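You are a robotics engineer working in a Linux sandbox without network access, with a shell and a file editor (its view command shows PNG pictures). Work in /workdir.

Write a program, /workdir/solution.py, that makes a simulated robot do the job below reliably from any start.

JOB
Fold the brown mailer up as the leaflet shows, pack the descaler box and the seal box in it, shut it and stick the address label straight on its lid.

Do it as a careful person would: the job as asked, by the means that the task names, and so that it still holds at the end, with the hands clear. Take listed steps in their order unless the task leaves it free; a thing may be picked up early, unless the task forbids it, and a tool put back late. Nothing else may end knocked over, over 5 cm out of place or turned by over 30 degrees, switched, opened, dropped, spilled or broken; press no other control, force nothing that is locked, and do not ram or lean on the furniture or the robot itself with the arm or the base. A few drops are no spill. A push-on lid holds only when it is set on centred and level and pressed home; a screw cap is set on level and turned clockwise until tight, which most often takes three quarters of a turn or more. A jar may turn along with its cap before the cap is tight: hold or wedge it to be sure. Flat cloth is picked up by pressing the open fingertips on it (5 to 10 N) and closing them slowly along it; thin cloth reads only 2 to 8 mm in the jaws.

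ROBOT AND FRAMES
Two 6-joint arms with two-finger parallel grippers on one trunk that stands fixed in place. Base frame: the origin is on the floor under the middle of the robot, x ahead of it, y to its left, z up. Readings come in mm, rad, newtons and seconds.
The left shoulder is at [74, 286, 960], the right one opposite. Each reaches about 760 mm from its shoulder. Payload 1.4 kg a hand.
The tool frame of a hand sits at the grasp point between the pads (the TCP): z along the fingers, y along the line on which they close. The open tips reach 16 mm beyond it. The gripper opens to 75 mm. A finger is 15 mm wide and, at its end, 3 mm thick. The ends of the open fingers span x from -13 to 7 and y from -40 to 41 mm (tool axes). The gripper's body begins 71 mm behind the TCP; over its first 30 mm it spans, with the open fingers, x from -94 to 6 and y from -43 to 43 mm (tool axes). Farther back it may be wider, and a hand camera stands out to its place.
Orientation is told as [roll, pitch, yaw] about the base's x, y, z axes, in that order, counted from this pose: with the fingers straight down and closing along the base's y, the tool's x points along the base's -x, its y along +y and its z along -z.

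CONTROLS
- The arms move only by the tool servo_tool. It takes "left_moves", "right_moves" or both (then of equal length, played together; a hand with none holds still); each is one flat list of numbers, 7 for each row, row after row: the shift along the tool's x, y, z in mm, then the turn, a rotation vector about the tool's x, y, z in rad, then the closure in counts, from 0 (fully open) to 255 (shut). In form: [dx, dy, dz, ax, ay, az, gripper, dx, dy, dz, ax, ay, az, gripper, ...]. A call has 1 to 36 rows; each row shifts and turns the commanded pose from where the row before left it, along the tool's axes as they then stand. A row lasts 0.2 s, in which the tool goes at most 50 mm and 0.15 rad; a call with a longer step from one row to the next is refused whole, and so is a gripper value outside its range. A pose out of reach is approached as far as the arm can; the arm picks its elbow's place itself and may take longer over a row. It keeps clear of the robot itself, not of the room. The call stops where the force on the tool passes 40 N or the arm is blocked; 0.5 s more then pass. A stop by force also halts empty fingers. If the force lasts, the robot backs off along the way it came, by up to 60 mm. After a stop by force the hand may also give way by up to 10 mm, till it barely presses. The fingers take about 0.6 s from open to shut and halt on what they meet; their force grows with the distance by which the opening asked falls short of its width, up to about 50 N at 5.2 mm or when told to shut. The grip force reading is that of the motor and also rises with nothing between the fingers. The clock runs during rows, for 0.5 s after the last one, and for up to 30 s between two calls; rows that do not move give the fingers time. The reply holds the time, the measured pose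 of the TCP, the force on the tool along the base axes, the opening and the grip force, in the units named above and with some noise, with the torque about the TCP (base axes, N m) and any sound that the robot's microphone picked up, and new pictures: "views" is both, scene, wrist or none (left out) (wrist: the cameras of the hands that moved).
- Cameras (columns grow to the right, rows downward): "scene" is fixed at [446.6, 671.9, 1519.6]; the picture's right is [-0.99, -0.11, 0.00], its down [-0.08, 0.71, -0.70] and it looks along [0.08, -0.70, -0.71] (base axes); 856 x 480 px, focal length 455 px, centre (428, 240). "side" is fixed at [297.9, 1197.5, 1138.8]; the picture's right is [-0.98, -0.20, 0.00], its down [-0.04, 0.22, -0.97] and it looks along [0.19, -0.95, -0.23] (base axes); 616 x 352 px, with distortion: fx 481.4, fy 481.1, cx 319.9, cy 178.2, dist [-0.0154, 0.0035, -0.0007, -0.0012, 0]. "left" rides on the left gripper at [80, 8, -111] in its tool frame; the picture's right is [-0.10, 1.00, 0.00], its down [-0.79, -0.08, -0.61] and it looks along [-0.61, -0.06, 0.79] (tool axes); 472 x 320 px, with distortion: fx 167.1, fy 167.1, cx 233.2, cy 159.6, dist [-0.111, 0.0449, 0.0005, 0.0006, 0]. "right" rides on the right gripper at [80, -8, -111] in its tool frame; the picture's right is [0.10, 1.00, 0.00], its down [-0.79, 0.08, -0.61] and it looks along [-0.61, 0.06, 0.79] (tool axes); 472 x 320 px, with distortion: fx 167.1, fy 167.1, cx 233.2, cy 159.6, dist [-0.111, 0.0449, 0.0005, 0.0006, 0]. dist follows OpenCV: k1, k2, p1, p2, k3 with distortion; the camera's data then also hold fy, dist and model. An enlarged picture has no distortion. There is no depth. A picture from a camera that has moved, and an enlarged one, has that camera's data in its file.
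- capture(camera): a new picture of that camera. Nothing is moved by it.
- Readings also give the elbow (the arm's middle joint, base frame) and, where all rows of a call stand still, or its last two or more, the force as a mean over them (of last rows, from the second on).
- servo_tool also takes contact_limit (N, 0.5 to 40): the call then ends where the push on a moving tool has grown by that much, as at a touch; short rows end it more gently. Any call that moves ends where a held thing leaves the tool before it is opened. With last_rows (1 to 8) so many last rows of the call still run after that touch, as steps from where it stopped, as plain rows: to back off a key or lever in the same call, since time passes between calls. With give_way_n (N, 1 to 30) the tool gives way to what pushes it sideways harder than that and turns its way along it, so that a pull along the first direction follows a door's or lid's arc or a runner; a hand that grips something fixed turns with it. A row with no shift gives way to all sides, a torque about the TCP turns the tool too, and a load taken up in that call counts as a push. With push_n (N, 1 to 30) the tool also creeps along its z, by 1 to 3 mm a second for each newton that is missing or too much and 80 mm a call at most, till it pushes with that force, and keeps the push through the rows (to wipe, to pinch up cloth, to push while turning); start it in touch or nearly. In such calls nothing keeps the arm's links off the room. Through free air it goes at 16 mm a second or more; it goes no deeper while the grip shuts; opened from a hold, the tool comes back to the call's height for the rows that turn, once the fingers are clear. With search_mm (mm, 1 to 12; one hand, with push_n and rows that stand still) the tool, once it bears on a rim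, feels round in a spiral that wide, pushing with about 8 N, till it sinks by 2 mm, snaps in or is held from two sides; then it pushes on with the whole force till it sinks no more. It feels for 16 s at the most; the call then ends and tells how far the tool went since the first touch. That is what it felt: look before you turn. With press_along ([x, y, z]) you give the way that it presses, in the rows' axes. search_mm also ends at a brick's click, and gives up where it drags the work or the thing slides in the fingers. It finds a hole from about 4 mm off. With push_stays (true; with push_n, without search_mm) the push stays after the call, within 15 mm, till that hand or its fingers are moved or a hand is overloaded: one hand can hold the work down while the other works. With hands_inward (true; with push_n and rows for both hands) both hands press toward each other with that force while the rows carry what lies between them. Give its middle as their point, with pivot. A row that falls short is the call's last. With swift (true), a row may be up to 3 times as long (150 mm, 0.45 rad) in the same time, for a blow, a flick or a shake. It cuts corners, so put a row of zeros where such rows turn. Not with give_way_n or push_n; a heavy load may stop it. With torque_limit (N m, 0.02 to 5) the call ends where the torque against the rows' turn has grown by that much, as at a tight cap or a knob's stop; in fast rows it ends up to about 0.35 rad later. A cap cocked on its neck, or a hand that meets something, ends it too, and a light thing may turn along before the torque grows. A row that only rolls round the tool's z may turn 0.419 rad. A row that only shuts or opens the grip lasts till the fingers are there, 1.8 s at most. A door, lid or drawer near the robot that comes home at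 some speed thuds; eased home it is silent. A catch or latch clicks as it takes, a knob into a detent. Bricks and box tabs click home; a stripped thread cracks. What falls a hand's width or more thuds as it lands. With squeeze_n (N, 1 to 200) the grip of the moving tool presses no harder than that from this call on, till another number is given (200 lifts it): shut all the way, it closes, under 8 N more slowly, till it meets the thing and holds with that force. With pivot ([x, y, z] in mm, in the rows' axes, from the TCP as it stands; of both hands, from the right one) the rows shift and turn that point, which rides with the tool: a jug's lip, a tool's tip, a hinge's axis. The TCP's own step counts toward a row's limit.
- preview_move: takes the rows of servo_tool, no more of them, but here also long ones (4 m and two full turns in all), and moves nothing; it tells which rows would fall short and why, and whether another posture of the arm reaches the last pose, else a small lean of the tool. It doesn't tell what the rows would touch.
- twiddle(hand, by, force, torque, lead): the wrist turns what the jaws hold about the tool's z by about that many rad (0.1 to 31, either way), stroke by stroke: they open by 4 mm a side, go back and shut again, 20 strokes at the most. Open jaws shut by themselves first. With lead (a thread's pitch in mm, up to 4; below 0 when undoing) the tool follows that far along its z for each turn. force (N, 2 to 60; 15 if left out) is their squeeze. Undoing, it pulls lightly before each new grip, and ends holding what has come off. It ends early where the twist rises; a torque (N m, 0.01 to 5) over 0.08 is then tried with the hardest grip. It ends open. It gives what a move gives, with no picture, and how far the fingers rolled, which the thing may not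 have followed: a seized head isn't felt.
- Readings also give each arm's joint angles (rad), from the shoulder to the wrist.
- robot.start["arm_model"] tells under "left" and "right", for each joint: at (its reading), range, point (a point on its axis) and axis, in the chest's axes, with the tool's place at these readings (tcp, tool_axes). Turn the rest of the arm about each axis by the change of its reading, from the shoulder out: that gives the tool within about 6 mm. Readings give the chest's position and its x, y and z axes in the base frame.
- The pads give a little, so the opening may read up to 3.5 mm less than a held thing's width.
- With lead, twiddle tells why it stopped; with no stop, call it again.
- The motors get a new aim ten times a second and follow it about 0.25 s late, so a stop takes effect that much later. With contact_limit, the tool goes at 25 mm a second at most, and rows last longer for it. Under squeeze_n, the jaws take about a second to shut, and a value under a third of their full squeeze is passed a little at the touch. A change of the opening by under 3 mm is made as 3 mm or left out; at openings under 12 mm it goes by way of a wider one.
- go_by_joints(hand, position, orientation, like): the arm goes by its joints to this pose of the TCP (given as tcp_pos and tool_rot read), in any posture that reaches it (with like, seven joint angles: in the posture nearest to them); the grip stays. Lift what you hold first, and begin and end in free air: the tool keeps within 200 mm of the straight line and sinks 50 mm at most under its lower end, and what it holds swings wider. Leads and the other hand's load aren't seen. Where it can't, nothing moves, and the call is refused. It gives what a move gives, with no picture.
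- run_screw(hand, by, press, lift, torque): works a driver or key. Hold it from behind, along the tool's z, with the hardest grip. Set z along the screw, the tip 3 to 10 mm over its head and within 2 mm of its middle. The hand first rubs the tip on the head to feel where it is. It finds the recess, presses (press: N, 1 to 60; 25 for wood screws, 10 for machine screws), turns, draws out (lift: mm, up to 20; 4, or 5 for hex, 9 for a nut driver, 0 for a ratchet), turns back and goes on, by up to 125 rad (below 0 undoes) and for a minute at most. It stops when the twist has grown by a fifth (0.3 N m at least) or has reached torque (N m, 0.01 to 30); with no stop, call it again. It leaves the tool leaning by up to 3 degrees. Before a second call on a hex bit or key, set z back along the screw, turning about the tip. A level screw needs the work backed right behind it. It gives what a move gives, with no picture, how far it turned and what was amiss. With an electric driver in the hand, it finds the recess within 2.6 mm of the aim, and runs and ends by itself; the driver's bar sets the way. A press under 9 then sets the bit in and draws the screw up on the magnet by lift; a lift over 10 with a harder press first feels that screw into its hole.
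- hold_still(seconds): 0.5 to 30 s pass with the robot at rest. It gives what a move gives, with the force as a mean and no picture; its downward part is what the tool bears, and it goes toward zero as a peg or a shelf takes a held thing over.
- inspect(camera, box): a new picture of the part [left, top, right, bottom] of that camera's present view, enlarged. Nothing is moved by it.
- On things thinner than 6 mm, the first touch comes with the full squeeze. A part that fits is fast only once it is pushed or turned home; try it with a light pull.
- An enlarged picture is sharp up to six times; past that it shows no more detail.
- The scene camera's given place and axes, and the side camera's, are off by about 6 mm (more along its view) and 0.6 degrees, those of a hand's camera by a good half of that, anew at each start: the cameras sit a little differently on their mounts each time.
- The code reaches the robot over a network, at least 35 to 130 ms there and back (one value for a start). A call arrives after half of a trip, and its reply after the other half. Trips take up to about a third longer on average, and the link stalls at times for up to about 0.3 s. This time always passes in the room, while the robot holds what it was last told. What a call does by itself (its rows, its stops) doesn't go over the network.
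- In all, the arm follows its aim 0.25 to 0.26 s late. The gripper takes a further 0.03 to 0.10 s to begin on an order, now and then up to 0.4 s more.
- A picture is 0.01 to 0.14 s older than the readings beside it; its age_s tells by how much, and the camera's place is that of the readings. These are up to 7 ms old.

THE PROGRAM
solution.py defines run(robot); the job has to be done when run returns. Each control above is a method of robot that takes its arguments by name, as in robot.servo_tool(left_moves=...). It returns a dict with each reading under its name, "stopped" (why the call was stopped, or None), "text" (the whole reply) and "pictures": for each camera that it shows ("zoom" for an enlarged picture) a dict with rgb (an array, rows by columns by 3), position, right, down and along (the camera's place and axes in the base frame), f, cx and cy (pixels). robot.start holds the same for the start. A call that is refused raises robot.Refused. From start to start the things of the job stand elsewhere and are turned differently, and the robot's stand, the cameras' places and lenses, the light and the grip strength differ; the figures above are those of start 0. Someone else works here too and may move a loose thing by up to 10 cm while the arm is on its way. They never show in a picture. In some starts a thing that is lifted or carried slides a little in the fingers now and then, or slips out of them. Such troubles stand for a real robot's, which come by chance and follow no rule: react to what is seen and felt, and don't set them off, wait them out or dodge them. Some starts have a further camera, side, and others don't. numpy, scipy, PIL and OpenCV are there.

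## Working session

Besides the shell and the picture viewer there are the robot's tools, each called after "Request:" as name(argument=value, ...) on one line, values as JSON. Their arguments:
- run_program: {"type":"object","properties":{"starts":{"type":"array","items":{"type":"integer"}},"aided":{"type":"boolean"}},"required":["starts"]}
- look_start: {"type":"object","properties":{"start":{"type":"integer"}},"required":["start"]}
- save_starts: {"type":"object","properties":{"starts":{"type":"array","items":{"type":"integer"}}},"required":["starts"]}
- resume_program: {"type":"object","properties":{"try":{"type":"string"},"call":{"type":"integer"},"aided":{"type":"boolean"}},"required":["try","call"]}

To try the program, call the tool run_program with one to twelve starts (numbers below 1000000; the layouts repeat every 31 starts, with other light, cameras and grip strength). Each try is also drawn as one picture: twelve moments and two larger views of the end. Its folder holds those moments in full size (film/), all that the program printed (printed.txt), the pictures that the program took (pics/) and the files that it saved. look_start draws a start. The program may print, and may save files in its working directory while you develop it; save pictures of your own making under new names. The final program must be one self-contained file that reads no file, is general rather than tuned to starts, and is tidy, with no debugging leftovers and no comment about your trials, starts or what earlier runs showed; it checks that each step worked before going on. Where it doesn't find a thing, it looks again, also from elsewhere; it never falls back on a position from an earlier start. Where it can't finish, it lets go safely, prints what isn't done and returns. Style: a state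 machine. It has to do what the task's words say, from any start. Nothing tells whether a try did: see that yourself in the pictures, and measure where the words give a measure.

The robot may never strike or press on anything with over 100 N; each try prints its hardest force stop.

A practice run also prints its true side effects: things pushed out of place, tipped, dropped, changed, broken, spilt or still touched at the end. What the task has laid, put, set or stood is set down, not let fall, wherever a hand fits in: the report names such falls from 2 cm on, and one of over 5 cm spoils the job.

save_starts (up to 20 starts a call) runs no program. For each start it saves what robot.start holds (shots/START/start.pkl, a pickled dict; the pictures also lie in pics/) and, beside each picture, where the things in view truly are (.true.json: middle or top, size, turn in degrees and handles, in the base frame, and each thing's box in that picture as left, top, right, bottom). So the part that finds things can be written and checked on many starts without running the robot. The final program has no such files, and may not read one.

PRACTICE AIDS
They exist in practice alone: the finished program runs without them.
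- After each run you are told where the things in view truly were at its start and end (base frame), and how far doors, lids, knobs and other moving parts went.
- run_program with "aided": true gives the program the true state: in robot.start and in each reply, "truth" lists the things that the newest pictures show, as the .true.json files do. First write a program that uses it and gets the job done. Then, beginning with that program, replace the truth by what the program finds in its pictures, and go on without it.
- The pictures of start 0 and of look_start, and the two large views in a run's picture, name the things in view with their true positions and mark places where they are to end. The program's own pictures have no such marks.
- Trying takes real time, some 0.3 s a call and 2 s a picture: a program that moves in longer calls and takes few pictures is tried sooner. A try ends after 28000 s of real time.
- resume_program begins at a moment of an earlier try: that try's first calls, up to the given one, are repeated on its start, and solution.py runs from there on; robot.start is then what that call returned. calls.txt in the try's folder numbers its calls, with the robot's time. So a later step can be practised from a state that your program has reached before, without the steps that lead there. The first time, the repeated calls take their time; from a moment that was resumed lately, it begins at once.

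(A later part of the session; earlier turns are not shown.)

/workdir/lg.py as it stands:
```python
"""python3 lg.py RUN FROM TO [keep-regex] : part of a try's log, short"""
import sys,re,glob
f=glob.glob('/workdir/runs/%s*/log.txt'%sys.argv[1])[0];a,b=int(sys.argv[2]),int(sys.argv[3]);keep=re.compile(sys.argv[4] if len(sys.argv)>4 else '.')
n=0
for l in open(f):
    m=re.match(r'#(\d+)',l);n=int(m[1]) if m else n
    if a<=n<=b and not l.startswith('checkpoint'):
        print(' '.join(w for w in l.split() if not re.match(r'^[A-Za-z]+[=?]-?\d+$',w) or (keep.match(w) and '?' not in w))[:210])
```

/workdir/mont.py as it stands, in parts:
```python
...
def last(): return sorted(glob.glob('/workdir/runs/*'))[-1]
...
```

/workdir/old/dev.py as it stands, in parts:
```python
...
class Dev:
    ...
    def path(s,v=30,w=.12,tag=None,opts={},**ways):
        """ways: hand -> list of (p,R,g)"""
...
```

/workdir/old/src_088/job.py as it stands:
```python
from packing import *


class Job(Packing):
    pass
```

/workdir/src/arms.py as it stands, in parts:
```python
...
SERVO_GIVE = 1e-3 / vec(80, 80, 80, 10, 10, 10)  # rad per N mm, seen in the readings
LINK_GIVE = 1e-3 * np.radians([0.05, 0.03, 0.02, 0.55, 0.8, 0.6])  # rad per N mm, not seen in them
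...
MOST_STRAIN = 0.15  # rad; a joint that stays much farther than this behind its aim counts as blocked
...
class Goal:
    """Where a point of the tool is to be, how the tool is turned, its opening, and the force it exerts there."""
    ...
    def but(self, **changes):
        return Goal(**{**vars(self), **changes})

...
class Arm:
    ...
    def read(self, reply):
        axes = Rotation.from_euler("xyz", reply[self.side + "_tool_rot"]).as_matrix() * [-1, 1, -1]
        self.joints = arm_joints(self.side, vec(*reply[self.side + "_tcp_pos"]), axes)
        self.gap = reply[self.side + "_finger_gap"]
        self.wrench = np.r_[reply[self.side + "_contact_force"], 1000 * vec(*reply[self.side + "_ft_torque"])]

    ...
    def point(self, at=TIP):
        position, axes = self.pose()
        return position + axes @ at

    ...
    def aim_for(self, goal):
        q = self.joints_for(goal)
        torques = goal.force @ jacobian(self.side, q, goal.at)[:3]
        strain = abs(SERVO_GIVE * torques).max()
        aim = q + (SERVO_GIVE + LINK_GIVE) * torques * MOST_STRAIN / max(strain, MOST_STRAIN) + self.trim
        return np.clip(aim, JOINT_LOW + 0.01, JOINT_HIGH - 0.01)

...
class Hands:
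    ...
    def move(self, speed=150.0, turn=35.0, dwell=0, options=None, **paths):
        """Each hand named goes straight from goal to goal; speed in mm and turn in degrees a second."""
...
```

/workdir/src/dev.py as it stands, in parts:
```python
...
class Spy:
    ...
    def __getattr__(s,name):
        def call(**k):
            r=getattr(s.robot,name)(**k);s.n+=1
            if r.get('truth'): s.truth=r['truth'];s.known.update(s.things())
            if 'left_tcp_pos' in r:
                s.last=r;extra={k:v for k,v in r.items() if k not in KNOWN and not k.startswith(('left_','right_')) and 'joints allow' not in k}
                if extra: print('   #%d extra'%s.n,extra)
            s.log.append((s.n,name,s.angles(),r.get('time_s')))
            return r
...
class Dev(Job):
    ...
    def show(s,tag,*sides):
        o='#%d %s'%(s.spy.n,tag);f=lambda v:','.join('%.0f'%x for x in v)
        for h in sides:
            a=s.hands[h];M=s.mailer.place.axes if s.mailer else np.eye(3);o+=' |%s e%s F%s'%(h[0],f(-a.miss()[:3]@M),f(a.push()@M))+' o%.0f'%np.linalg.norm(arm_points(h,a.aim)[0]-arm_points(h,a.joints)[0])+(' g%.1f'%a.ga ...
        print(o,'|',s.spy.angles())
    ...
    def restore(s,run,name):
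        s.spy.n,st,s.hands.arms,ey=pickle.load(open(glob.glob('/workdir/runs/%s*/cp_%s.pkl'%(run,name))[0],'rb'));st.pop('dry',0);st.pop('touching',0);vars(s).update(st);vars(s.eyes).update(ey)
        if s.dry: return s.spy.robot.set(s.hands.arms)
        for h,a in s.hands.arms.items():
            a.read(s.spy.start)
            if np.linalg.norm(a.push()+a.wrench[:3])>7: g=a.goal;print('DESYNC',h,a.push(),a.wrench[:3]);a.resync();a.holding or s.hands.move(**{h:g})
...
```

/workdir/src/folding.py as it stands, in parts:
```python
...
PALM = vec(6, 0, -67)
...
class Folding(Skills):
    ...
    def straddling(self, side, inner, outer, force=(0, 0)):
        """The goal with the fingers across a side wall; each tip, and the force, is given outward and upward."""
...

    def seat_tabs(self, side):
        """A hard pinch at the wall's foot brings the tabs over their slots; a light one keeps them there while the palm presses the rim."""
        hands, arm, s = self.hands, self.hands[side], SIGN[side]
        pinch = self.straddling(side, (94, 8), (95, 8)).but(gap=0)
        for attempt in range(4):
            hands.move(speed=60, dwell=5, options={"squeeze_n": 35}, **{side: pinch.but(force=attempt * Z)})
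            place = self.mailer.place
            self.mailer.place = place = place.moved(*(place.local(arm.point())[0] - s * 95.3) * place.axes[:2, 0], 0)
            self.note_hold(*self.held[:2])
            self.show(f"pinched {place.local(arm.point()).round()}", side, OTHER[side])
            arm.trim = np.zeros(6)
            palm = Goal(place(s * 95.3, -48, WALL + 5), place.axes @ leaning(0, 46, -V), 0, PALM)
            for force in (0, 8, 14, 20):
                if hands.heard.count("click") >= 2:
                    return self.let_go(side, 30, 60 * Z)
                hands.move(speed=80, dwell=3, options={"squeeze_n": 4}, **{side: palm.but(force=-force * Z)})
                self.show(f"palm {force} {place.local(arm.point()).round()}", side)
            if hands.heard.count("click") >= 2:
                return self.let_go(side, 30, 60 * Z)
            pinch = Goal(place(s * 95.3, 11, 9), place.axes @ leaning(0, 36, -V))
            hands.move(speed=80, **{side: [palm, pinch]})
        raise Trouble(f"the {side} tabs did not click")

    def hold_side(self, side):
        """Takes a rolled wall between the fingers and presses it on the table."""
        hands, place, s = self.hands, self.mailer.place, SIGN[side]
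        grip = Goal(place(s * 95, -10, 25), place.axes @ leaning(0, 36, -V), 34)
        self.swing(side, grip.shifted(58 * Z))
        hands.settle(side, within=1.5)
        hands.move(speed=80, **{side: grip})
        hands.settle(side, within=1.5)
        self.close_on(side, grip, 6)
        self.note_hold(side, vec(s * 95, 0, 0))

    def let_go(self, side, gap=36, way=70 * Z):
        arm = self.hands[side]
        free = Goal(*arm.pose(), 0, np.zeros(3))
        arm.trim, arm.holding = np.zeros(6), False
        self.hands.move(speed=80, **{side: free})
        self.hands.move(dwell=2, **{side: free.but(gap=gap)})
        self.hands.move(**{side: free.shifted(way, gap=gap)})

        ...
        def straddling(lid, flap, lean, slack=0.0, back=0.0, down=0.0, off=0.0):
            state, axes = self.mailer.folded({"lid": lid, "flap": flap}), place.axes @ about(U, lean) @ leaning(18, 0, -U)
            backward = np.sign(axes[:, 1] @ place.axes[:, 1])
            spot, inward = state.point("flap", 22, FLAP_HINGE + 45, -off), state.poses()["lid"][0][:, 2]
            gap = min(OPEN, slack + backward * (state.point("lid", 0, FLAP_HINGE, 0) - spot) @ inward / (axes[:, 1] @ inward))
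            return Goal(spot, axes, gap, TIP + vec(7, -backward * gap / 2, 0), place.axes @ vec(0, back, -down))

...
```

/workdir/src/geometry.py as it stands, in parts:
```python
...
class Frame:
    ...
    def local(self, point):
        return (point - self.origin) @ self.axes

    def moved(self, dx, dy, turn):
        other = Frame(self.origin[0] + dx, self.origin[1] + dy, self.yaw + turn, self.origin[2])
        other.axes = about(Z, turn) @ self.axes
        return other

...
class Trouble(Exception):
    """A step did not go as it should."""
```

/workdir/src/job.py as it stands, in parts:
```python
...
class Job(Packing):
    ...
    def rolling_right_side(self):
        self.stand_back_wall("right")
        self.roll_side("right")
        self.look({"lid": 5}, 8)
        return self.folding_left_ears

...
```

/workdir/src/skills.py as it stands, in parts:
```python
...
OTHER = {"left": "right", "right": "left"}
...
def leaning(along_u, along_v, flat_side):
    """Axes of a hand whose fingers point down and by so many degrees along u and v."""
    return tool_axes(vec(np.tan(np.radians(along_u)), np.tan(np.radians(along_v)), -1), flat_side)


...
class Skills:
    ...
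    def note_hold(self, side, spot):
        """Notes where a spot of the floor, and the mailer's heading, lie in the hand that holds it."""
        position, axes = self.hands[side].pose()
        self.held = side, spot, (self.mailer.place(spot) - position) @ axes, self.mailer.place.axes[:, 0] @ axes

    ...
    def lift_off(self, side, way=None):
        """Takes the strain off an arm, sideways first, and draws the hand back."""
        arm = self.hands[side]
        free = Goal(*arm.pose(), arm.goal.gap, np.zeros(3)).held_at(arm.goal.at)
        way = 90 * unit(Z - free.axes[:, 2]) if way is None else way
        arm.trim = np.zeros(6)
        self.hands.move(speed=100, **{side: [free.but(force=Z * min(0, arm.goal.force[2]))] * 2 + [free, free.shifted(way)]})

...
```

```bash
cd /workdir && sed -n 285,330p src/arms.py; sed -i "s/and 'joints allow' not in k}/and 'joints allow' not in k and k!='stops so far'}/" src/dev.py; sed -i "s/if a<=n<=b and not l.startswith('checkpoint'):/if a<=n<=b and not l.startswith('checkpoint') and \"extra {'stops so far': \" not in l:/" lg.py; ls runs | tail -8; for s in 1 2 6; do grep -n MARK runs/089_start$s/log.txt | cut -c1-50 | tr '\n' ' '; echo; done
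```

```text
            if cut:
                idle = {side: (arm.goal, arm.trim) for side, arm in self.arms.items() if side not in steps and reply["stopped"]}
                for side in [*steps, *idle]:
                    self[side].resync()
                for side, (goal, self[side].trim) in idle.items():
                    self.move(speed=80, **{side: goal})
                near = all(np.linalg.norm(self[side].point(goals[-1].at) - goals[-1].point) < 12 for side, goals in steps.items())
                if "left the tool" in cut and any(self[side].holding for side in steps) or not (retries or near):
                    raise Trouble(f"a move was cut short: {cut}")
                if retries:
                    row = re.search(r"row (\d+)", cut)
                    step = batch[min(int(row[1]), size) - 1 if row else -1]["step"]
                    self.play({side: goals[step:] for side, goals in steps.items()}, options, retries - 1)
                return

    def settle(self, side, pressed=(), within=0.7, tries=4):
        """Corrects the aim until the hand is at its goal, other than along the directions it presses."""
        arm = self[side]
        for _ in range(tries):
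            miss, trim = arm.miss(pressed), arm.trim
            if np.linalg.norm(miss[:3]) < within and np.linalg.norm(miss[3:]) < 0.02:
                break
            arm.correct(pressed)
            self.move(dwell=1, **{side: arm.goal})
            if (arm.push() - arm.goal.force) @ unit(miss[:3]) > BLOCKED:
                arm.trim = trim
                self.move(**{side: arm.goal})
                break

    def track(self, side, goals, pressed=(), speed=60.0):
        """Follows the goals one by one, correcting the aim on the way."""
        for goal in goals:
            self.move(speed=speed, **{side: goal})
            self[side].correct(pressed(goal) if callable(pressed) else pressed, gain=0.6)

    def press(self, dwell=1, **forces):
        """Each hand named exerts a force from where it now is."""
        for side in forces:
            self[side].trim = np.zeros(6)
        self.move(speed=80, dwell=dwell, **{side: self[side].goal.but(point=self[side].point(self[side].goal.at), force=force) for side, force in forces.items()})

    def wait(self, seconds=0.5):
        self.take(self.robot.hold_still(seconds=seconds))
087_start0
088_start0
089_start0
089_start1
089_start2
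089_start3
089_start4
089_start6
1:#0 MARK fetching | 410,231,741 y-63  3:#15 MARK fetching | 409,272,741 y-65  5:#18 MARK calibrating | 409,272,741 y-65  7:#87 MARK placing | 409,272,741 y-65  14:#139 MARK raising_back | 409,239,741 y8  38:#186 MARK raising_front | 408,195,741 y7 B=92 l 62:#241 MARK folding_right_ears | 404,323,742 y7 B 80:#278 MARK raising_right_side | 387,280,742 y-86 100:#314 MARK rolling_right_side | 396,242,742 y-7 
1:#0 MARK fetching | 388,266,741 y-88  3:#3 MARK calibrating | 388,266,741 y-88  5:#72 MARK placing | 388,266,741 y-88  12:#124 MARK raising_back | 370,237,741 y6  41:#178 MARK raising_front | 368,215,741 y5 B=100  65:#232 MARK folding_right_ears | 370,307,741 y1 B 84:#274 MARK raising_right_side | 382,282,742 y-85 104:#315 MARK rolling_right_side | 384,237,742 y-7 135:#367 MARK folding_left_ears | 389,231,744 y-81 153:#410 MARK raising_left_side | 406,219,741 y-84 169:#435 MARK rolling_left_side | 408,215,742 y-85 194:#479 MARK surveying | 407,215,742 y-84 B?90 F? 202:#512 MARK packing_descaler | 427,163,741 y-56  212:#539 MARK packing_seals | 428,167,741 y-56 B?9 223:#564 MARK folding_left_wing | 428,168,741 y-56 240:#623 MARK folding_right_wing | 411,217,741 y-5 257:#675 MARK folding_flap | 399,162,742 y-88 B=89 266:#698 MARK shutting | 383,156,742 y-90 B=89 F=8 
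1:#0 MARK fetching | 439,63,741 y-96  3:#14 MARK fetching | 400,228,741 y-102  5:#31 MARK fetching | 394,257,741 y-104  7:#34 MARK calibrating | 394,257,741 y-104  9:#103 MARK placing | 394,257,741 y-104  16:#151 MARK raising_back | 396,234,741 y14  45:#204 MARK raising_front | 397,204,741 y12 B=99  69:#259 MARK folding_right_ears | 392,316,742 y8 B 87:#296 MARK raising_right_side | 378,288,742 y-85 107:#329 MARK rolling_right_side | 384,250,742 y-7 
```

```bash
cd /workdir && echo S1; python3 lg.py 089_start1 310 400 'B=|RT|RI|RO|rbe|rfe|F='; echo S2;  python3 lg.py 089_start2 311 367 'B=|RT|RI|RO|rbe|rfe|F='
```

```text
S1
#314 MARK rolling_right_side | 396,242,742 y-79 B=79 F=91 rbe=82 rfe=87 RI=10 RO=42 RT=9
#321 ear |r e-2,-3,-3 F-0,1,-1 o3 g2.8 | 396,241,742 y-79 B=79 F=91 rbe=89 rfe=87 RI=10 RO=42 RT=9
#322 stood |r e-1,6,4 F-0,-0,-4 o34 g2.8 | 396,241,742 y-79 B=79 F=91 rbe=89 rfe=87 RI=10 RO=42 RT=9
#329 roll (180, 88) |r e5,2,-1 F-1,1,-1 o3 g29.8 | 396,241,742 y-79 B=79 F=91 rbe=82 rfe=87 RI=10 RO=42 RT=9
#330 roll (150, 105) |r e-3,-0,3 F-1,-0,-0 o3 | 396,241,742 y-79 B=79 F=91 rbe=82 rfe=88 RI=10 RO=59 RT=9
#331 roll (105, 120) |r e-1,-1,1 F-1,0,-0 o4 | 396,241,742 y-79 B=79 F=91 rbe=87 rfe=89 RI=12 RO=79 RT=12
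#332 roll (63, 108) |r e3,-4,-7 F-3,1,-2 o9 | 396,241,741 y-79 B=79 F=91 rbe=90 rfe=90 RI=26 RO=90 RT=25
#333 roll (45, 85) |r e4,-4,-7 F-3,1,-4 o18 | 396,241,741 y-79 B=79 F=91 rbe=93 rfe=90 RI=27 RO=90 RT=58
#334 roll (42, 64) |r e4,-2,-2 F-2,1,-3 o14 g60.7 | 396,241,741 y-79 B=80 F=90 rbe=95 rfe=90 RI=32 RO=90 RT=71
#335 roll (48, 40) |r e3,1,4 F-2,2,-4 o13 | 396,241,741 y-79 B=80 F=90 rbe=94 rfe=90 RI=55 RO=90 RT=69
#336 roll (54, 20) |r e2,4,6 F-2,2,-4 o17 g43.2 | 396,242,741 y-78 B=81 F=90 rbe=93 rfe=89 RI=78 RO=90 RT=66
#337 roll (56, 8) |r e2,4,1 F-1,1,-3 o16 | 396,241,742 y-78 B=81 F=90 rbe=90 rfe=89 RI=79 RO=88 RT=66
#339 low |r e2,4,2 F-1,-0,-3 o23 | 396,241,742 y-79 B=81 F=90 rbe=90 rfe=89 RI=78 RO=89 RT=67
#340 extra {'stopped in row 3 (right hand)': 'the held thing left the tool; the commanded pose is now the measured one'}
#342 close 65 |r e4,3,1 F-1,-1,-1 o10 g32.5 | 396,241,742 y-79 B=81 F=90 rbe=91 rfe=89 RI=92 RO=90 RT=65
#343 extra {'stopped in row 2 (right hand)': 'the held thing left the tool; the commanded pose is now the measured one'}
#345 close 74 |r e4,4,1 F-1,-0,-1 o11 g23.5 | 396,241,741 y-78 B=82 F=91 rbe=91 rfe=90 RI=101 RO=90 RT=65
#346 close 82 |r e3,4,1 F-1,-0,-1 o11 | 396,241,742 y-78 B=82 F=91 rbe=90 rfe=89 RI=107 RO=90 RT=66
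#347 pinched [95. 14. 10.] |r e1,3,2 F-1,-0,-1 o3 g8.6 |l e1,-6,-3 F3,-0,-10 o19 g2.3 | 396,241,742 y-78 B=82 F=91 rbe=89 rfe=89 RI=114 RO=90 RT=65
#348 palm 0 [101. 13. 19.] |r e6,0,7 F-1,3,-1 o7 g8.5 | 400,237,749 y-80 t7 B=82 F=91 rbe=89 rfe=89 RI=114 RO=90 RT=65
#349 palm 8 [101. 14. 19.] |r e5,0,7 F-0,3,-9 o55 g8.5 | 400,236,749 y-80 t7 B=82 F=91 rbe=89 rfe=89 RI=114 RO=90 RT=65
#350 palm 14 [101. 14. 18.] |r e5,1,6 F-0,3,-15 o93 g8.5 | 400,236,749 y-80 t7 B=82 F=91 rbe=89 rfe=89 RI=114 RO=90 RT=65
#351 palm 20 [101. 12. 16.] |r e6,-1,5 F-0,2,-21 o129 g8.5 | 400,236,749 y-80 t7 B=82 F=91 rbe=89 rfe=89 RI=113 RO=90 RT=66
#353 pinched [95. 16. 10.] |r e7,5,1 F-1,-0,1 o9 g8.6 |l e5,-2,-3 F2,-1,-8 o22 g2.3 | 400,236,742 y-80 B=83 F=90 rbe=89 rfe=89 RI=113 RO=90 RT=66
#354 palm 0 [98. 14. 18.] |r e2,0,6 F-0,3,-1 o5 g8.5 | 402,234,749 y-80 t7 B=83 F=91 rbe=89 rfe=89 RI=113 RO=90 RT=66
#355 palm 8 [97. 14. 19.] |r e1,0,6 F-0,3,-9 o56 g8.6 | 402,234,749 y-80 t7 B=83 F=91 rbe=89 rfe=89 RI=112 RO=90 RT=67
#356 palm 14 [97. 15. 19.] |r e1,1,6 F0,2,-15 o95 g8.6 | 402,234,749 y-80 t7 B=83 F=91 rbe=89 rfe=89 RI=112 RO=90 RT=67
#357 palm 20 [97. 13. 17.] |r e2,-1,5 F0,2,-21 o130 g8.6 | 402,234,749 y-80 t7 B=83 F=91 rbe=89 rfe=89 RI=112 RO=90 RT=67
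#359 pinched [95. 15. 11.] |r e2,4,2 F-0,-0,2 o13 g8.6 |l e7,-2,-4 F1,-1,-7 o22 g2.3 | 400,234,742 y-80 t1 B=83 F=91 rbe=89 rfe=89 RI=112 RO=90 RT=67
#360 palm 0 [97. 13. 19.] |r e2,-1,7 F0,3,-1 o5 g8.6 | 402,233,749 y-80 t7 B=83 F=91 rbe=89 rfe=89 RI=112 RO=90 RT=67
#361 palm 8 [96. 13. 19.] |r e1,-1,6 F0,3,-9 o56 g8.6 | 402,233,749 y-80 t7 B=83 F=91 rbe=89 rfe=89 RI=112 RO=90 RT=67
#362 palm 14 [95. 14. 18.] |r e1,0,6 F0,2,-15 o94 g8.6 | 402,233,749 y-80 t7 B=83 F=91 rbe=89 rfe=89 RI=112 RO=90 RT=68
#363 palm 20 [96. 13. 16.] |r e1,-1,4 F0,2,-21 o130 g8.6 | 402,233,749 y-80 t7 B=83 F=91 rbe=89 rfe=89 RI=111 RO=90 RT=68
#365 pinched [95. 14. 11.] |r e1,3,2 F-0,-1,2 o20 g8.6 |l e9,-4,-4 F1,-1,-7 o21 g2.3 | 400,233,742 y-79 t1 B=83 F=91 rbe=89 rfe=89 RI=112 RO=90 RT=68
#366 palm 0 [97. 13. 18.] |r e1,-1,6 F0,3,-1 o5 g8.6 | 401,232,749 y-80 t7 B=83 F=91 rbe=89 rfe=89 RI=112 RO=90 RT=67
#367 palm 8 [96. 13. 18.] |r e1,-1,6 F0,3,-9 o55 g8.6 | 401,232,749 y-80 t7 B=83 F=91 rbe=89 rfe=89 RI=112 RO=90 RT=67
#368 palm 14 [96. 13. 18.] |r e1,-1,6 F0,2,-15 o94 g8.6 | 401,232,749 y-80 t7 B=83 F=91 rbe=89 rfe=89 RI=112 RO=90 RT=67
#369 palm 20 [97. 12. 16.] |r e2,-2,4 F0,2,-21 o129 g8.6 | 401,232,748 y-80 t6 B=83 F=91 rbe=89 rfe=89 RI=111 RO=90 RT=68
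TROUBLE the right tabs did not click ['7, in run', '60, in rolling_right_side', '352, in roll_side']
#370 trouble |l e9,-3,-4 F1,-1,-6 o21 g2.4 |r e0,1,2 F-0,-0,-1 o2 g8.6 | 399,232,742 y-80 B=83 F=91 rbe=89 rfe=89 RI=111 RO=90 RT=68
S2
#315 MARK rolling_right_side | 384,237,742 y-79 B=83 F=90 rbe=80 rfe=87 RI=4 RO=42 RT=14
#325 ear |r e-4,-0,-1 F0,1,-0 o5 g2.6 | 384,237,742 y-79 B=83 F=90 rbe=89 rfe=86 RI=4 RO=42 RT=14
#326 stood |r e-3,6,5 F0,-0,-4 o32 g2.6 | 384,237,741 y-79 B=87 F=90 rbe=89 rfe=86 RI=4 RO=42 RT=14
#333 roll (180, 88) |r e6,2,-2 F-1,1,-1 o3 | 384,236,742 y-79 B=87 F=90 rbe=83 rfe=86 RI=4 RO=42 RT=14
#334 roll (150, 105) |r e-2,-1,1 F-1,0,-0 o3 | 384,236,742 y-79 B=86 F=90 rbe=85 rfe=87 RI=5 RO=58 RT=14
#335 roll (105, 120) |r e-1,-2,-0 F-1,-0,-0 o4 | 384,236,742 y-79 B=86 F=90 rbe=88 rfe=89 RI=6 RO=79 RT=17
#336 roll (63, 108) |r e2,-3,-6 F-3,1,-2 o8 | 384,236,742 y-79 B=86 F=90 rbe=90 rfe=90 RI=15 RO=90 RT=34
#337 roll (45, 85) |r e2,-4,-7 F-2,1,-3 o17 | 384,236,742 y-79 B=86 F=90 rbe=90 rfe=90 RI=15 RO=90 RT=67
#338 roll (42, 64) |r e1,-3,-3 F-1,1,-2 o11 | 384,236,742 y-79 B=86 F=90 rbe=90 rfe=90 RI=15 RO=90 RT=85
#339 roll (48, 40) |r e3,2,3 F-2,1,-3 o10 g49.9 | 384,237,741 y-79 B=86 F=90 rbe=90 rfe=90 RI=23 RO=90 RT=99
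#340 roll (54, 20) |r e0,2,9 F-2,2,-4 o16 | 384,237,741 y-79 B=86 F=90 rbe=90 rfe=90 RI=40 RO=90 RT=99
#341 roll (56, 8) |r e0,4,4 F-2,1,-4 o17 | 384,237,741 y-79 B=86 F=90 rbe=90 rfe=90 RI=48 RO=90 RT=98
#343 low |r e-0,4,1 F-2,-0,-4 o24 | 384,237,741 y-79 B=86 F=90 rbe=90 rfe=90 RI=48 RO=90 RT=98
#344 extra {'stopped in row 2 (right hand)': 'the held thing left the tool; the commanded pose is now the measured one'}
#346 close 65 |r e1,4,2 F-0,-1,-0 o10 | 385,237,741 y-79 B=86 F=90 rbe=89 rfe=89 RI=59 RO=89 RT=98
#347 close 74 |r e0,5,2 F-0,-1,-0 o9 | 385,237,741 y-79 B=86 F=90 rbe=89 rfe=89 RI=81 RO=90 RT=83
#348 extra {'stopped in row 2 (right hand)': 'the held thing left the tool; the commanded pose is now the measured one'}
#350 close 82 |r e1,5,1 F-1,-1,-1 o10 | 385,237,742 y-79 B=86 F=90 rbe=89 rfe=89 RI=103 RO=90 RT=70
#351 pinched [95. 15. 10.] |r e-1,4,2 F-0,-0,-1 o4 g8.6 |l e2,-2,-1 F2,-1,-12 o23 g2.2 | 385,237,742 y-79 B=86 F=90 rbe=89 rfe=89 RI=110 RO=90 RT=69
#352 palm 0 [99. 13. 18.] |r e4,-0,7 F0,3,-0 o5 g8.6 | 387,235,748 y-80 t7 B=86 F=91 rbe=89 rfe=89 RI=110 RO=89 RT=69
#353 palm 8 [99. 13. 18.] |r e4,-0,7 F0,3,-8 o53 g8.6 | 388,235,748 y-80 t6 B=86 F=91 rbe=89 rfe=89 RI=109 RO=89 RT=71
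#354 palm 14 [98. 13. 19.] |r e4,-0,7 F0,2,-14 o90 g8.8 | 388,234,748 y-80 t6 B=86 F=91 rbe=89 rfe=89 RI=107 RO=89 RT=72
#355 palm 20 [99. 12. 16.] |r e5,-1,5 F1,2,-20 o124 g8.8 | 388,234,748 y-80 t6 B=86 F=91 rbe=89 rfe=89 RI=105 RO=89 RT=74
#357 pinched [95. 15. 10.] |r e5,4,1 F-0,-1,1 o8 g8.8 |l e5,0,-2 F1,-1,-10 o25 g2.2 | 388,234,742 y-81 B=86 F=89 rbe=89 rfe=89 RI=103 RO=90 RT=76
#358 palm 0 [97. 13. 18.] |r e2,-0,5 F1,2,0 o4 g8.8 | 389,232,748 y-81 t6 B=86 F=91 rbe=89 rfe=89 RI=102 RO=89 RT=77
#359 palm 8 [96. 13. 18.] |r e1,-1,5 F1,2,-8 o53 g8.8 | 389,232,748 y-81 t6 B=86 F=91 rbe=89 rfe=89 RI=102 RO=89 RT=78
#360 palm 14 [96. 13. 18.] |r e1,-0,6 F1,2,-14 o90 g8.8 | 389,232,747 y-81 t6 B=86 F=91 rbe=89 rfe=89 RI=101 RO=89 RT=79
#361 extra {'heard': 'click, click'}
#361 palm 20 [97. 12. 16.] |r e2,-2,4 F1,2,-20 o124 g8.8 | 389,232,747 y-81 t5 B=86 F=91 rbe=89 rfe=89 RI=100 RO=89 RT=80
seen q0.40 ~0 [390.5 233.6] -82.0 rfe=90 rbe=90
#367 MARK folding_left_ears | 389,231,744 y-81 t2 B=88 F=90 rbe=89 rfe=89 RI=98 RO=89 RT=80
```

```bash
cd /workdir && echo S6; python3 lg.py 089_start6 325 375 'B=|RT|RI|RO|rbe|rfe|F='; echo S2 left;  python3 lg.py 089_start2 435 479 'B=|LT|LI|LO|lbe|lfe|F='
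```

```text
S6
#329 MARK rolling_right_side | 384,250,742 y-77 B=83 F=90 rbe=80 rfe=87 RI=3 RO=42 RT=16
#334 ear |r e-2,-1,-4 F1,-0,0 o2 g2.8 | 383,250,742 y-77 B=83 F=91 rbe=89 rfe=87 RI=3 RO=42 RT=16
#335 stood |r e-1,7,4 F0,-1,-3 o33 g2.8 | 383,250,742 y-77 B=85 F=90 rbe=89 rfe=87 RI=3 RO=41 RT=16
#342 roll (180, 88) |r e8,-1,-5 F-1,1,-1 o4 g29.7 | 383,250,742 y-77 B=85 F=90 rbe=81 rfe=87 RI=3 RO=41 RT=16
#343 roll (150, 105) |r e-2,0,0 F-1,-0,-0 o4 | 383,250,742 y-77 B=84 F=90 rbe=84 rfe=88 RI=3 RO=58 RT=16
#344 roll (105, 120) |r e-2,-0,3 F-1,0,-1 o5 | 383,250,742 y-77 B=84 F=90 rbe=87 rfe=89 RI=4 RO=79 RT=19
#345 roll (63, 108) |r e2,-3,-4 F-3,1,-2 o10 | 383,250,741 y-77 B=84 F=90 rbe=90 rfe=90 RI=12 RO=90 RT=35
#346 roll (45, 85) |r e4,-5,-10 F-3,1,-4 o16 g71.8 | 383,250,742 y-77 B=84 F=90 rbe=90 rfe=90 RI=13 RO=90 RT=72
#347 roll (42, 64) |r e3,-4,-3 F-1,1,-3 o11 | 383,250,742 y-77 B=84 F=90 rbe=89 rfe=89 RI=13 RO=90 RT=87
#348 roll (48, 40) |r e3,-1,4 F-2,1,-3 o10 | 384,250,742 y-77 B=85 F=90 rbe=89 rfe=89 RI=28 RO=90 RT=94
#349 roll (54, 20) |r e1,2,8 F-2,1,-4 o16 | 384,251,741 y-77 B=85 F=90 rbe=89 rfe=89 RI=42 RO=90 RT=97
#350 roll (56, 8) |r e1,4,6 F-2,1,-4 o18 | 384,251,741 y-77 B=85 F=90 rbe=89 rfe=89 RI=47 RO=90 RT=98
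#352 low |r e1,4,1 F-2,-0,-4 o26 | 384,251,741 y-77 B=86 F=90 rbe=89 rfe=89 RI=47 RO=90 RT=98
#353 extra {'stopped in row 3 (right hand)': 'the held thing left the tool; the commanded pose is now the measured one'}
#355 close 65 |r e2,4,2 F-1,-1,-1 o10 | 385,251,741 y-77 B=86 F=90 rbe=89 rfe=89 RI=59 RO=90 RT=98
#356 close 74 |r e1,5,2 F-1,-0,-1 o10 | 385,251,742 y-77 B=86 F=90 rbe=90 rfe=89 RI=79 RO=90 RT=84
#357 close 82 |r e0,5,3 F-1,-1,-1 o10 | 385,251,742 y-77 B=86 F=90 rbe=89 rfe=89 RI=101 RO=90 RT=71
#358 pinched [95. 16. 11.] |r e0,5,3 F-0,-1,-0 o4 g8.8 |l e2,-2,-1 F0,-0,-14 o26 g2.4 | 384,251,742 y-77 B=86 F=90 rbe=89 rfe=89 RI=111 RO=90 RT=68
#359 palm 0 [97. 13. 19.] |r e2,-0,7 F-0,3,-1 o5 g8.8 | 386,250,748 y-77 t7 B=86 F=91 rbe=89 rfe=89 RI=111 RO=90 RT=68
#360 palm 8 [96. 14. 19.] |r e1,-0,6 F-0,3,-9 o57 g8.8 | 386,250,749 y-77 t7 B=86 F=91 rbe=89 rfe=89 RI=111 RO=90 RT=69
#361 palm 14 [95. 14. 19.] |r e1,-1,6 F0,2,-15 o97 g8.8 | 386,250,749 y-77 t7 B=86 F=91 rbe=89 rfe=89 RI=110 RO=89 RT=69
#362 palm 20 [97. 12. 16.] |r e2,-2,4 F0,2,-21 o132 g8.8 | 386,249,749 y-78 t7 B=86 F=91 rbe=89 rfe=89 RI=110 RO=89 RT=69
#364 pinched [95. 15. 10.] |r e3,4,1 F-1,-0,1 o7 g8.8 |l e3,1,-2 F-0,-1,-13 o28 g2.4 | 387,249,742 y-78 B=86 F=90 rbe=89 rfe=89 RI=110 RO=90 RT=69
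#365 palm 0 [95. 13. 18.] |r e0,-1,6 F-0,3,-1 o5 g8.8 | 386,249,748 y-78 t6 B=86 F=91 rbe=89 rfe=89 RI=110 RO=90 RT=69
#366 palm 8 [94. 13. 18.] |r e-0,-1,6 F0,3,-9 o57 g8.8 | 386,249,749 y-78 t7 B=86 F=91 rbe=89 rfe=89 RI=110 RO=89 RT=69
#367 palm 14 [93. 13. 19.] |r e-1,-1,6 F0,2,-15 o97 g8.8 | 386,249,749 y-78 t7 B=86 F=91 rbe=89 rfe=89 RI=109 RO=89 RT=70
#368 palm 20 [94. 11. 16.] |r e-0,-2,4 F1,2,-21 o133 g8.8 | 387,249,748 y-78 t6 B=86 F=91 rbe=89 rfe=89 RI=109 RO=89 RT=71
#370 pinched [95. 14. 10.] |r e1,3,1 F-0,-0,2 o14 g8.8 |l e3,1,-2 F-0,-1,-12 o28 g2.4 | 387,248,742 y-78 B=86 F=89 rbe=89 rfe=89 RI=107 RO=90 RT=72
#371 palm 0 [95. 13. 18.] |r e0,-1,6 F-0,3,-1 o5 g8.8 | 386,248,748 y-78 t6 B=86 F=91 rbe=89 rfe=89 RI=107 RO=89 RT=72
#372 palm 8 [94. 12. 18.] |r e-1,-2,6 F0,3,-9 o57 g8.8 | 387,248,748 y-78 t6 B=86 F=91 rbe=89 rfe=89 RI=107 RO=89 RT=72
#373 palm 14 [93. 13. 18.] |r e-1,-1,5 F0,2,-15 o96 g8.8 | 387,248,748 y-78 t6 B=86 F=91 rbe=89 rfe=89 RI=107 RO=89 RT=73
#374 palm 20 [93. 11. 16.] |r e-1,-3,3 F1,2,-21 o133 g8.8 | 387,248,748 y-78 t6 B=86 F=91 rbe=89 rfe=89 RI=106 RO=89 RT=73
S2 left
#435 MARK rolling_left_side | 408,215,742 y-85 B=88 F=89 LI=9 LT=4
#442 ear |l e1,1,-2 F-0,1,-2 o2 g2.6 | 408,215,742 y-85 lbe=90 lfe=85 LI=9 LO=43 LT=4
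#443 stood |l e1,9,6 F0,3,-8 o30 g2.6 | 408,215,741 y-85 lbe=90 lfe=85 LI=9 LO=43 LT=4
#453 roll (180, 88) |l e-7,-0,2 F1,1,-1 o3 | 408,215,742 y-85 F=89 LI=9 LO=43 LT=4
#454 roll (150, 105) |l e1,-0,1 F1,1,-0 o4 | 408,215,742 y-85 F=89 lfe=87 LI=9 LO=62 LT=5
#455 roll (105, 120) |l e2,-2,3 F2,2,-0 o3 | 408,215,742 y-85 lbe=89 lfe=89 LI=11 LO=84 LT=7
#456 roll (63, 108) |l e-0,-1,-2 F2,1,-1 o6 | 408,215,742 y-85 lbe=90 lfe=90 LI=23 LO=90 LT=25
#457 roll (45, 85) |l e-5,1,-1 F4,2,-4 o13 | 408,215,741 y-85 lbe=90 lfe=90 LI=23 LO=90 LT=52
#458 roll (42, 64) |l e-5,1,-2 F2,0,-2 o10 | 408,215,741 y-85 lbe=90 lfe=90 LI=23 LO=90 LT=77
#459 roll (48, 40) |l e-4,1,2 F3,1,-4 o11 | 409,215,741 y-85 F=89 lbe=90 lfe=90 LI=23 LO=90 LT=99
#460 roll (54, 20) |l e-3,1,2 F2,2,-5 o12 | 409,215,741 y-85 B=90 lbe=90 lfe=90 LI=42 LO=90 LT=99
#461 roll (56, 8) |l e-3,2,2 F2,1,-5 o13 | 409,215,741 y-85 B=90 lbe=90 lfe=90 LI=47 LO=90 LT=99
#463 low |l e-3,2,0 F2,-0,-3 o18 | 409,215,741 y-85 B=90 lbe=90 lfe=90 LI=47 LO=90 LT=99
#464 close 65 |l e-3,2,-0 F1,-1,0 o12 | 408,215,742 y-85 B=90 lbe=90 lfe=90 LI=56 LO=90 LT=99
#465 close 74 |l e-2,2,-0 F2,-2,0 o12 g27.1 | 409,214,741 y-85 F=89 lbe=89 lfe=89 LI=77 LO=90 LT=86
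#466 close 82 |l e-2,2,1 F1,-1,-1 o13 | 409,214,741 y-85 F=89 lbe=90 lfe=90 LI=99 LO=90 LT=71
#467 pinched [-95. 13. 9.] |l e-3,2,1 F1,-1,-0 o7 g8.6 |r e4,-3,0 F0,1,-15 o92 g8.8 | 409,214,741 y-85 F=89 lbe=89 lfe=89 LI=110 LO=90 LT=69
#468 palm 0 [-95. 11. 16.] |l e1,-3,4 F0,10,-13 o5 g8.8 | 408,214,748 y-85 t7 F=89 lbe=89 lfe=89 LI=104 LO=89 LT=75
#469 palm 8 [-95. 12. 17.] |l e1,-3,4 F1,9,-20 o35 g8.8 | 408,214,749 y-85 t7 F=89 lbe=89 lfe=89 LI=103 LO=89 LT=77
#470 palm 14 [-96. 13. 18.] |l e0,-2,4 F1,8,-26 o61 g8.8 | 408,214,749 y-85 t7 F=89 lbe=89 lfe=89 LI=102 LO=89 LT=78
#471 palm 20 [-96. 11. 17.] |l e-0,-4,4 F1,8,-29 o72 g8.8 | 408,214,749 y-85 t7 F=89 lbe=89 lfe=89 LI=100 LO=89 LT=80
#472 extra {'heard': 'click, click'}
#473 pinched [-95. 10. 9.] |l e-2,-1,0 F0,0,0 o6 g8.8 |r e4,-3,-1 F0,1,-15 o91 g8.8 | 407,215,742 y-84 F=89 lbe=89 lfe=89 LI=100 LO=89 LT=80
seen q0.93 ~0 [411.7 220.4] -83.7 lfe=90 lbe=90
#479 MARK surveying | 407,215,742 y-84 lbe=89 lfe=89 LI=98 LO=89 LT=80
```

```bash
cd /workdir && sed -n 350,365p runs/089_start6/calls.txt | cut -c1-250; cat > solution.py <<'E'
import sys; sys.path.insert(0,'/workdir/src')
from dev import *
def seat(d,side):
    hands,arm,s=d.hands,d.hands[side],SIGN[side];place=d.mailer.place
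    def sh(t): d.show(t+' N%.1f gap%.1f tip%s'%(d.spy.last[side+'_gripper_force'],arm.gap,place.local(arm.point()).round()),side)
    sh('start')
    pinch=d.straddling(side,(94,8),(95,8)).but(gap=0)
    hands.move(speed=60,dwell=5,options={'squeeze_n':35},**{side:pinch});sh('pinch35')
    hands.move(speed=60,dwell=5,options={'squeeze_n':4},**{side:pinch});sh('pinch4')
    hands.move(speed=60,dwell=5,**{side:pinch});sh('pinch4')
    for f in (4,8,12,16):
        hands.move(speed=60,dwell=2,**{side:pinch.but(force=-f*Z)});sh('down%d'%f)
    hands.move(speed=60,dwell=2,**{side:pinch});sh('rest')
    hands.move(speed=60,dwell=4,**{side:pinch.but(gap=16)});sh('open')
    palm=Goal(place(s*95.3,-40,WALL+5),place.axes@leaning(0,46,-V),16,PALM)
    hands.move(speed=60,dwell=2,**{side:palm});sh('palm0')
    hands.move(speed=60,dwell=2,**{side:palm.but(force=-8*Z)});sh('palm8')
    hands.move(speed=60,dwell=7,options={'squeeze_n':8},**{side:palm.but(force=-8*Z,gap=0)});sh('palm8 shut')
    for f in (14,20,26):
        hands.move(speed=60,dwell=2,**{side:palm.but(force=-f*Z,gap=0)});sh('palm%d'%f)
    raise Trouble('end')
@quietly
def run(d):
    d.restore('089_start6','rolling_right_side');d.show('restored','left','right')
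    d.seat_tabs=lambda side:seat(d,side)
    d.rolling_right_side()
E
```

```text
350 548.1 s servo_tool
351 549.1 s servo_tool
352 550.1 s servo_tool
353 551.7 s servo_tool
354 552.7 s servo_tool
355 553.5 s servo_tool
356 554.5 s servo_tool
357 555.5 s servo_tool
358 557.3 s servo_tool
359 558.9 s servo_tool
360 560.9 s servo_tool
361 562.6 s servo_tool
362 564.4 s servo_tool
363 567.7 s servo_tool
364 569.5 s servo_tool
365 571.1 s servo_tool
```

Request:
resume_program(try="089_start6", call=329, aided=true)

```text
start 6: the program ran to its end; ended at 599 s after 57 calls; force stops 0; side effects: sp box front is still touched; sp box right side is still touched; sp box right inner is still touched; sp box right roll is still touched; picture: runs/090_start6/film.png
truly, at the start (base frame, mm): brown mailer middle [439.0, 63.0, 741.0], turned -96.0 degrees; descaler box middle [457.0, -231.0, 762.0], turned -167.0 degrees; brown mailer inside top [443.0, 62.0, 743.0], turned -96.0 degrees; seal box middle [475.0, -314.0, 761.0], turned -167.0 degrees; address label middle [497.0, -409.0, 827.0], turned -167.0 degrees; brown mailer right front ear middle [336.0, -50.0, 741.0], turned to -0.0 degrees (shut 90.0, open 0.0); brown mailer front wall middle [347.0, 72.0, 741.0], turned to 0.0 degrees (shut 90.0, open 0.0); service pack board middle [482.0, -343.0, 746.0], turned -167.0 degrees; brown mailer right outer wall middle [427.0, -67.0, 741.0], turned to 0.0 degrees (shut 90.0, open 0.0); label feeder middle [505.0, -446.0, 789.0], turned -167.0 degrees; brown mailer right inner wall middle [420.0, -135.0, 741.0], turned to 0.0 degrees (shut 90.0, open 0.0); brown mailer right wall top middle [423.0, -101.0, 741.0], turned to 0.0 degrees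 (shut 90.0, open 0.0); brown mailer left front ear middle [360.0, 194.0, 741.0], turned to -0.0 degrees (shut 90.0, open 0.0); brown mailer right back ear middle [519.0, -68.0, 741.0], turned to 0.0 degrees (shut 90.0, open 0.0); brown mailer left outer wall middle [452.0, 192.0, 741.0], turned to 0.0 degrees (shut 90.0, open 0.0); brown mailer back wall middle [532.0, 54.0, 741.0], turned to -0.0 degrees (shut 90.0, open 0.0)
truly, at the end (base frame, mm): brown mailer middle [389.0, 252.0, 742.0], turned -77.0 degrees; descaler box middle [457.0, -231.0, 762.0], turned -167.0 degrees; brown mailer inside top [393.0, 253.0, 744.0], turned -77.0 degrees; seal box middle [475.0, -314.0, 761.0], turned -167.0 degrees; address label middle [497.0, -409.0, 827.0], turned -167.0 degrees; brown mailer right outer wall middle [411.0, 156.0, 774.0], turned to 89.7 degrees (shut 90.0, open 0.0); brown mailer right inner wall middle [410.0, 163.0, 775.0], turned to 93.8 degrees (shut 90.0, open 0.0); brown mailer right back ear middle [444.0, 167.0, 774.0], turned to 89.5 degrees (shut 90.0, open 0.0); brown mailer right wall top middle [410.0, 159.0, 805.0], turned to 86.6 degrees (shut 90.0, open 0.0); brown mailer right front ear middle [377.0, 152.0, 772.0], turned to 89.6 degrees (shut 90.0, open 0.0); brown mailer left front ear middle [287.0, 348.0, 772.0], turned to -37.6 degrees (shut 90.0, open 0.0); brown mailer front wall middle [329.0, 238.0, 773.0], turned to 90.1 degrees (shut 90.0, open 0.0); brown mailer left outer wall middle [360.0, 379.0, 743.0], turned to 0.6 degrees (shut 90.0, open 0.0); brown mailer back wall middle [450.0, 266.0, 775.0], turned to 88.2 degrees (shut 90.0, open 0.0); brown mailer right lid wing middle [478.0, 159.0, 867.0], turned to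 -0.0 degrees (shut 90.0, open 0.0); brown mailer left wall top middle [353.0, 413.0, 743.0], turned to -0.0 degrees (shut 90.0, open 0.0)
truly, parts that move: brown mailer right front ear turns from 90 (shut) to 0 (open) degrees: -0 at the start, -76.1 to 153.2 on the way, 89.6 at the end; brown mailer front wall turns from 90 (shut) to 0 (open) degrees: 0 at the start, 0 to 162.5 on the way, 90.1 at the end; brown mailer right outer wall turns from 90 (shut) to 0 (open) degrees: 0 at the start, 0 to 90.4 on the way, 89.7 at the end; brown mailer right inner wall turns from 90 (shut) to 0 (open) degrees: 0 at the start, -4.2 to 104.9 on the way, 93.8 at the end; brown mailer right wall top turns from 90 (shut) to 0 (open) degrees: 0 at the start, 0 to 98.9 on the way, 86.6 at the end; brown mailer left front ear turns from 90 (shut) to 0 (open) degrees: -0 at the start, -76.1 to 1.4 on the way, -37.6 at the end; brown mailer right back ear turns from 90 (shut) to 0 (open) degrees: 0 at the start, -78.8 to 147.2 on the way, 89.5 at the end; brown mailer left outer wall turns from 90 (shut) to 0 (open) degrees: 0 at the start, -0.2 to 1 on the way, 0.6 at the end
TROUBLE end ['26, in run', '60, in rolling_right_side', '352, in roll_side', '25, in <lambda>']
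reached raising_right_side
```

```bash
cd /workdir; python3 lg.py 090_start6 320 400 'B=|RT|RI|RO'
```

```text
#329 restored |l e2,-2,-1 F-0,-0,-14 o26 g2.1 |r e-2,-3,-7 F1,-1,2 o7 | 384,250,742 y-77 B=83 RI=3 RO=42 RT=16
#334 ear |r e-1,-0,-3 F1,-0,0 o2 g2.8 | 383,250,742 y-77 B=83 RI=3 RO=42 RT=16
#335 stood |r e-1,6,3 F0,-1,-3 o32 g2.8 | 383,250,742 y-77 B=85 RI=3 RO=42 RT=16
#342 roll (180, 88) |r e5,-2,-5 F-1,0,-1 o4 g29.7 | 383,250,742 y-77 B=85 RI=3 RO=41 RT=16
#343 roll (150, 105) |r e-1,1,2 F-2,0,-1 o5 | 383,250,742 y-77 B=84 RI=3 RO=58 RT=16
#344 roll (105, 120) |r e-2,-1,2 F-1,0,-0 o5 | 383,250,742 y-77 B=84 RI=4 RO=79 RT=19
#345 roll (63, 108) |r e3,-3,-5 F-3,1,-2 o10 | 383,250,742 y-77 B=84 RI=12 RO=90 RT=35
#346 roll (45, 85) |r e2,-6,-10 F-2,1,-3 o15 g71.8 | 383,250,742 y-77 B=84 RI=14 RO=90 RT=72
#347 roll (42, 64) |r e3,-5,-5 F-1,1,-2 o9 g60.5 | 384,250,741 y-77 B=84 RI=13 RO=90 RT=91
#348 roll (48, 40) |r e2,-2,4 F-2,2,-3 o9 | 384,251,741 y-77 B=85 RI=26 RO=90 RT=95
#349 roll (54, 20) |r e1,1,7 F-2,2,-4 o14 | 384,251,741 y-77 B=85 RI=41 RO=90 RT=98
#350 roll (56, 8) |r e2,4,4 F-2,1,-4 o15 | 384,251,742 y-77 B=86 RI=47 RO=90 RT=98
#352 low |r e2,4,1 F-2,0,-4 o22 g41.3 | 384,251,741 y-77 B=86 RI=50 RO=89 RT=98
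#353 extra {'stopped in row 3 (right hand)': 'the held thing left the tool; the commanded pose is now the measured one'}
#355 close 65 |r e2,4,1 F-1,-1,-0 o10 | 385,251,742 y-77 B=86 RI=59 RO=90 RT=98
#356 extra {'stopped in row 2 (right hand)': 'the held thing left the tool; the commanded pose is now the measured one'}
#358 close 74 |r e2,5,2 F-1,-1,-1 o11 | 385,252,742 y-76 B=86 RI=84 RO=89 RT=82
#359 extra {'stopped in row 2 (right hand)': 'the held thing left the tool; the commanded pose is now the measured one'}
#361 close 82 |r e1,6,3 F-1,-1,-1 o11 | 386,252,742 y-76 B=86 RI=103 RO=89 RT=70
#361 start N5.2 gap16.4 tip[92. 17. 11.] |r e1,6,3 F-1,-1,-1 o11 | 386,252,742 y-76 B=86 RI=103 RO=89 RT=70
#362 pinch35 N36.4 gap8.8 tip[95. 17. 10.] |r e1,6,2 F-0,-1,-0 o5 g8.8 | 385,252,742 y-76 B=86 RI=104 RO=89 RT=75
#363 pinch4 N36.3 gap8.8 tip[95. 16. 10.] |r e0,5,2 F-0,-1,0 o5 g8.8 | 385,252,742 y-76 B=86 RI=104 RO=89 RT=75
#364 pinch4 N35.7 gap8.8 tip[95. 16. 10.] |r e0,5,2 F-0,-1,0 o5 g8.8 | 385,252,742 y-76 B=86 RI=104 RO=89 RT=75
#365 down4 N36.3 gap8.8 tip[93. 16. 10.] |r e-1,5,2 F0,-1,-4 o34 g8.8 | 385,252,742 y-76 B=86 RI=104 RO=89 RT=75
#366 down8 N36.2 gap8.8 tip[93. 16. 10.] |r e-2,5,2 F0,-1,-8 o64 g8.8 | 385,252,741 y-77 B=86 RI=104 RO=89 RT=75
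#367 down12 N36.0 gap8.8 tip[93. 15. 9.] |r e-2,4,1 F0,-1,-12 o93 g8.8 | 385,252,741 y-77 B=86 RI=104 RO=89 RT=75
#368 extra {'stopped in row 5 (right hand)': 'the arm was blocked; the commanded pose is now the measured one'}
#370 extra {'stopped in row 3 (right hand)': 'the arm was blocked; the commanded pose is now the measured one'}
#371 down16 N35.7 gap8.8 tip[94. 15. 9.] |r e-0,-3,-1 F0,0,0 o3 g8.8 | 387,252,742 y-77 B=86 RI=104 RO=89 RT=75
#372 rest N35.8 gap8.8 tip[95. 15. 10.] |r e0,4,2 F0,-1,0 o4 g8.8 | 386,252,742 y-77 B=86 RI=104 RO=89 RT=75
#373 open N0.1 gap15.7 tip[93. 14. 8.] |r e-1,3,1 F0,-1,0 o3 | 386,252,742 y-77 B=86 RI=99 RO=89 RT=79
#374 extra {'heard': 'click, click'}
#374 palm0 N0.2 gap15.7 tip[93. 21. 17.] |r e-2,-2,3 F0,2,-1 o4 | 386,252,742 y-77 B=88 RI=98 RO=89 RT=80
#375 palm8 N0.1 gap15.7 tip[90. 21. 17.] |r e-4,-2,3 F1,1,-8 o58 | 386,252,742 y-77 B=88 RI=97 RO=90 RT=82
#376 palm8 shut N29.2 gap8.8 tip[92. 21. 17.] |r e-2,-2,2 F1,1,-8 o56 g8.8 | 386,252,741 y-77 B=88 RI=94 RO=89 RT=86
#377 palm14 N29.2 gap8.8 tip[91. 20. 16.] |r e-4,-3,2 F1,1,-14 o97 g8.8 | 386,252,741 y-77 B=88 RI=94 RO=89 RT=86
#378 extra {'stopped in row 6 (right hand)': 'the arm was blocked; the commanded pose is now the measured one'}
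#380 extra {'stopped in row 3 (right hand)': 'the arm was blocked; the commanded pose is now the measured one'}
#381 palm20 N28.4 gap8.8 tip[94. 23. 17.] |r e-0,-0,-0 F0,0,0 o0 g8.8 | 388,252,742 y-77 B=88 RI=94 RO=89 RT=86
#382 extra {'stopped in row 15 (right hand)': 'the arm was blocked; the commanded pose is now the measured one'}
#384 extra {'stopped in row 4 (right hand)': 'the arm was blocked; the commanded pose is now the measured one'}
#385 palm26 N29.0 gap8.8 tip[95. 24. 17.] |r e-0,-0,-0 F-0,0,0 o0 g8.8 | 389,252,742 y-77 t1 B=88 RI=93 RO=89 RT=86
TROUBLE end ['26, in run', '60, in rolling_right_side', '352, in roll_side', '25, in <lambda>']
#385 trouble |l e1,3,-1 F0,-1,-13 o29 g2.1 |r e-0,-0,-0 F-0,0,0 o0 g8.8 | 389,252,742 y-77 t1 B=88 RI=93 RO=89 RT=86
```

```bash
cd /workdir && python3 - <<'E'
import re
p='src/folding.py';s=open(p).read()
a=s.index('    def seat_tabs');b=s.index('    def hold_side')
s=s[:a]+'''    def seat_tabs(self, side):
        """A pinch at the wall's foot brings the tabs over their slots; they sink when it opens and the palm presses the rim."""
        hands, arm, s, place = self.hands, self.hands[side], SIGN[side], self.mailer.place
        pinch = self.straddling(side, (94, 8), (95, 8)).but(gap=0)
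        hands.move(speed=60, dwell=4, options={"squeeze_n": 35}, **{side: pinch})
        self.mailer.place = place = place.moved(*(place.local(arm.point())[0] - s * 95.3) * place.axes[:2, 0], 0)
        self.note_hold(*self.held[:2])
        self.show(f"pinched {place.local(arm.point()).round()}", side, OTHER[side])
        arm.trim = np.zeros(6)
        hands.move(dwell=2, **{side: pinch.but(point=arm.point(pinch.at), gap=16)})
        palm = Goal(place(s * 95.3, -40, WALL + 5), place.axes @ leaning(0, 46, -V), 16, PALM)
        hands.move(speed=60, **{side: palm})
        for force in (7, 12, 16, 18, 18):
            hands.move(speed=80, dwell=2, **{side: palm.but(force=-force * Z)})
            self.show(f"palm {force} {place.local(arm.point()).round()}", side)
            if hands.heard.count("click") >= 2:
                self.lift_off(side, 6 * Z)
                return self.let_go(side, 30, 60 * Z)
            hands.move(dwell=5, **{side: palm.but(force=-force * Z, gap=0)})
            self.show("shut", side)
        raise Trouble(f"the {side} tabs did not click")

'''+s[b:]
open(p,'w').write(s)
p='src/arms.py';s=open(p).read()
s=s.replace('''        strain = abs(SERVO_GIVE * torques).max()
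        aim = q + (SERVO_GIVE + LINK_GIVE) * torques * MOST_STRAIN / max(strain, MOST_STRAIN) + self.trim
''','''        strain = abs(SERVO_GIVE * torques + self.trim).max()
        aim = q + ((SERVO_GIVE + LINK_GIVE) * torques + self.trim) * MOST_STRAIN / max(strain, MOST_STRAIN)
''')
open(p,'w').write(s)
E
cat > solution.py <<'E'
import sys; sys.path.insert(0,'/workdir/src')
from dev import *
@quietly
def run(d):
    d.restore('089_start1','rolling_right_side');d.show('restored','left','right')
    d.stand_back_wall=lambda side:None
    d.rolling_right_side();d.show('end')
E
```

```text
(no output)
```

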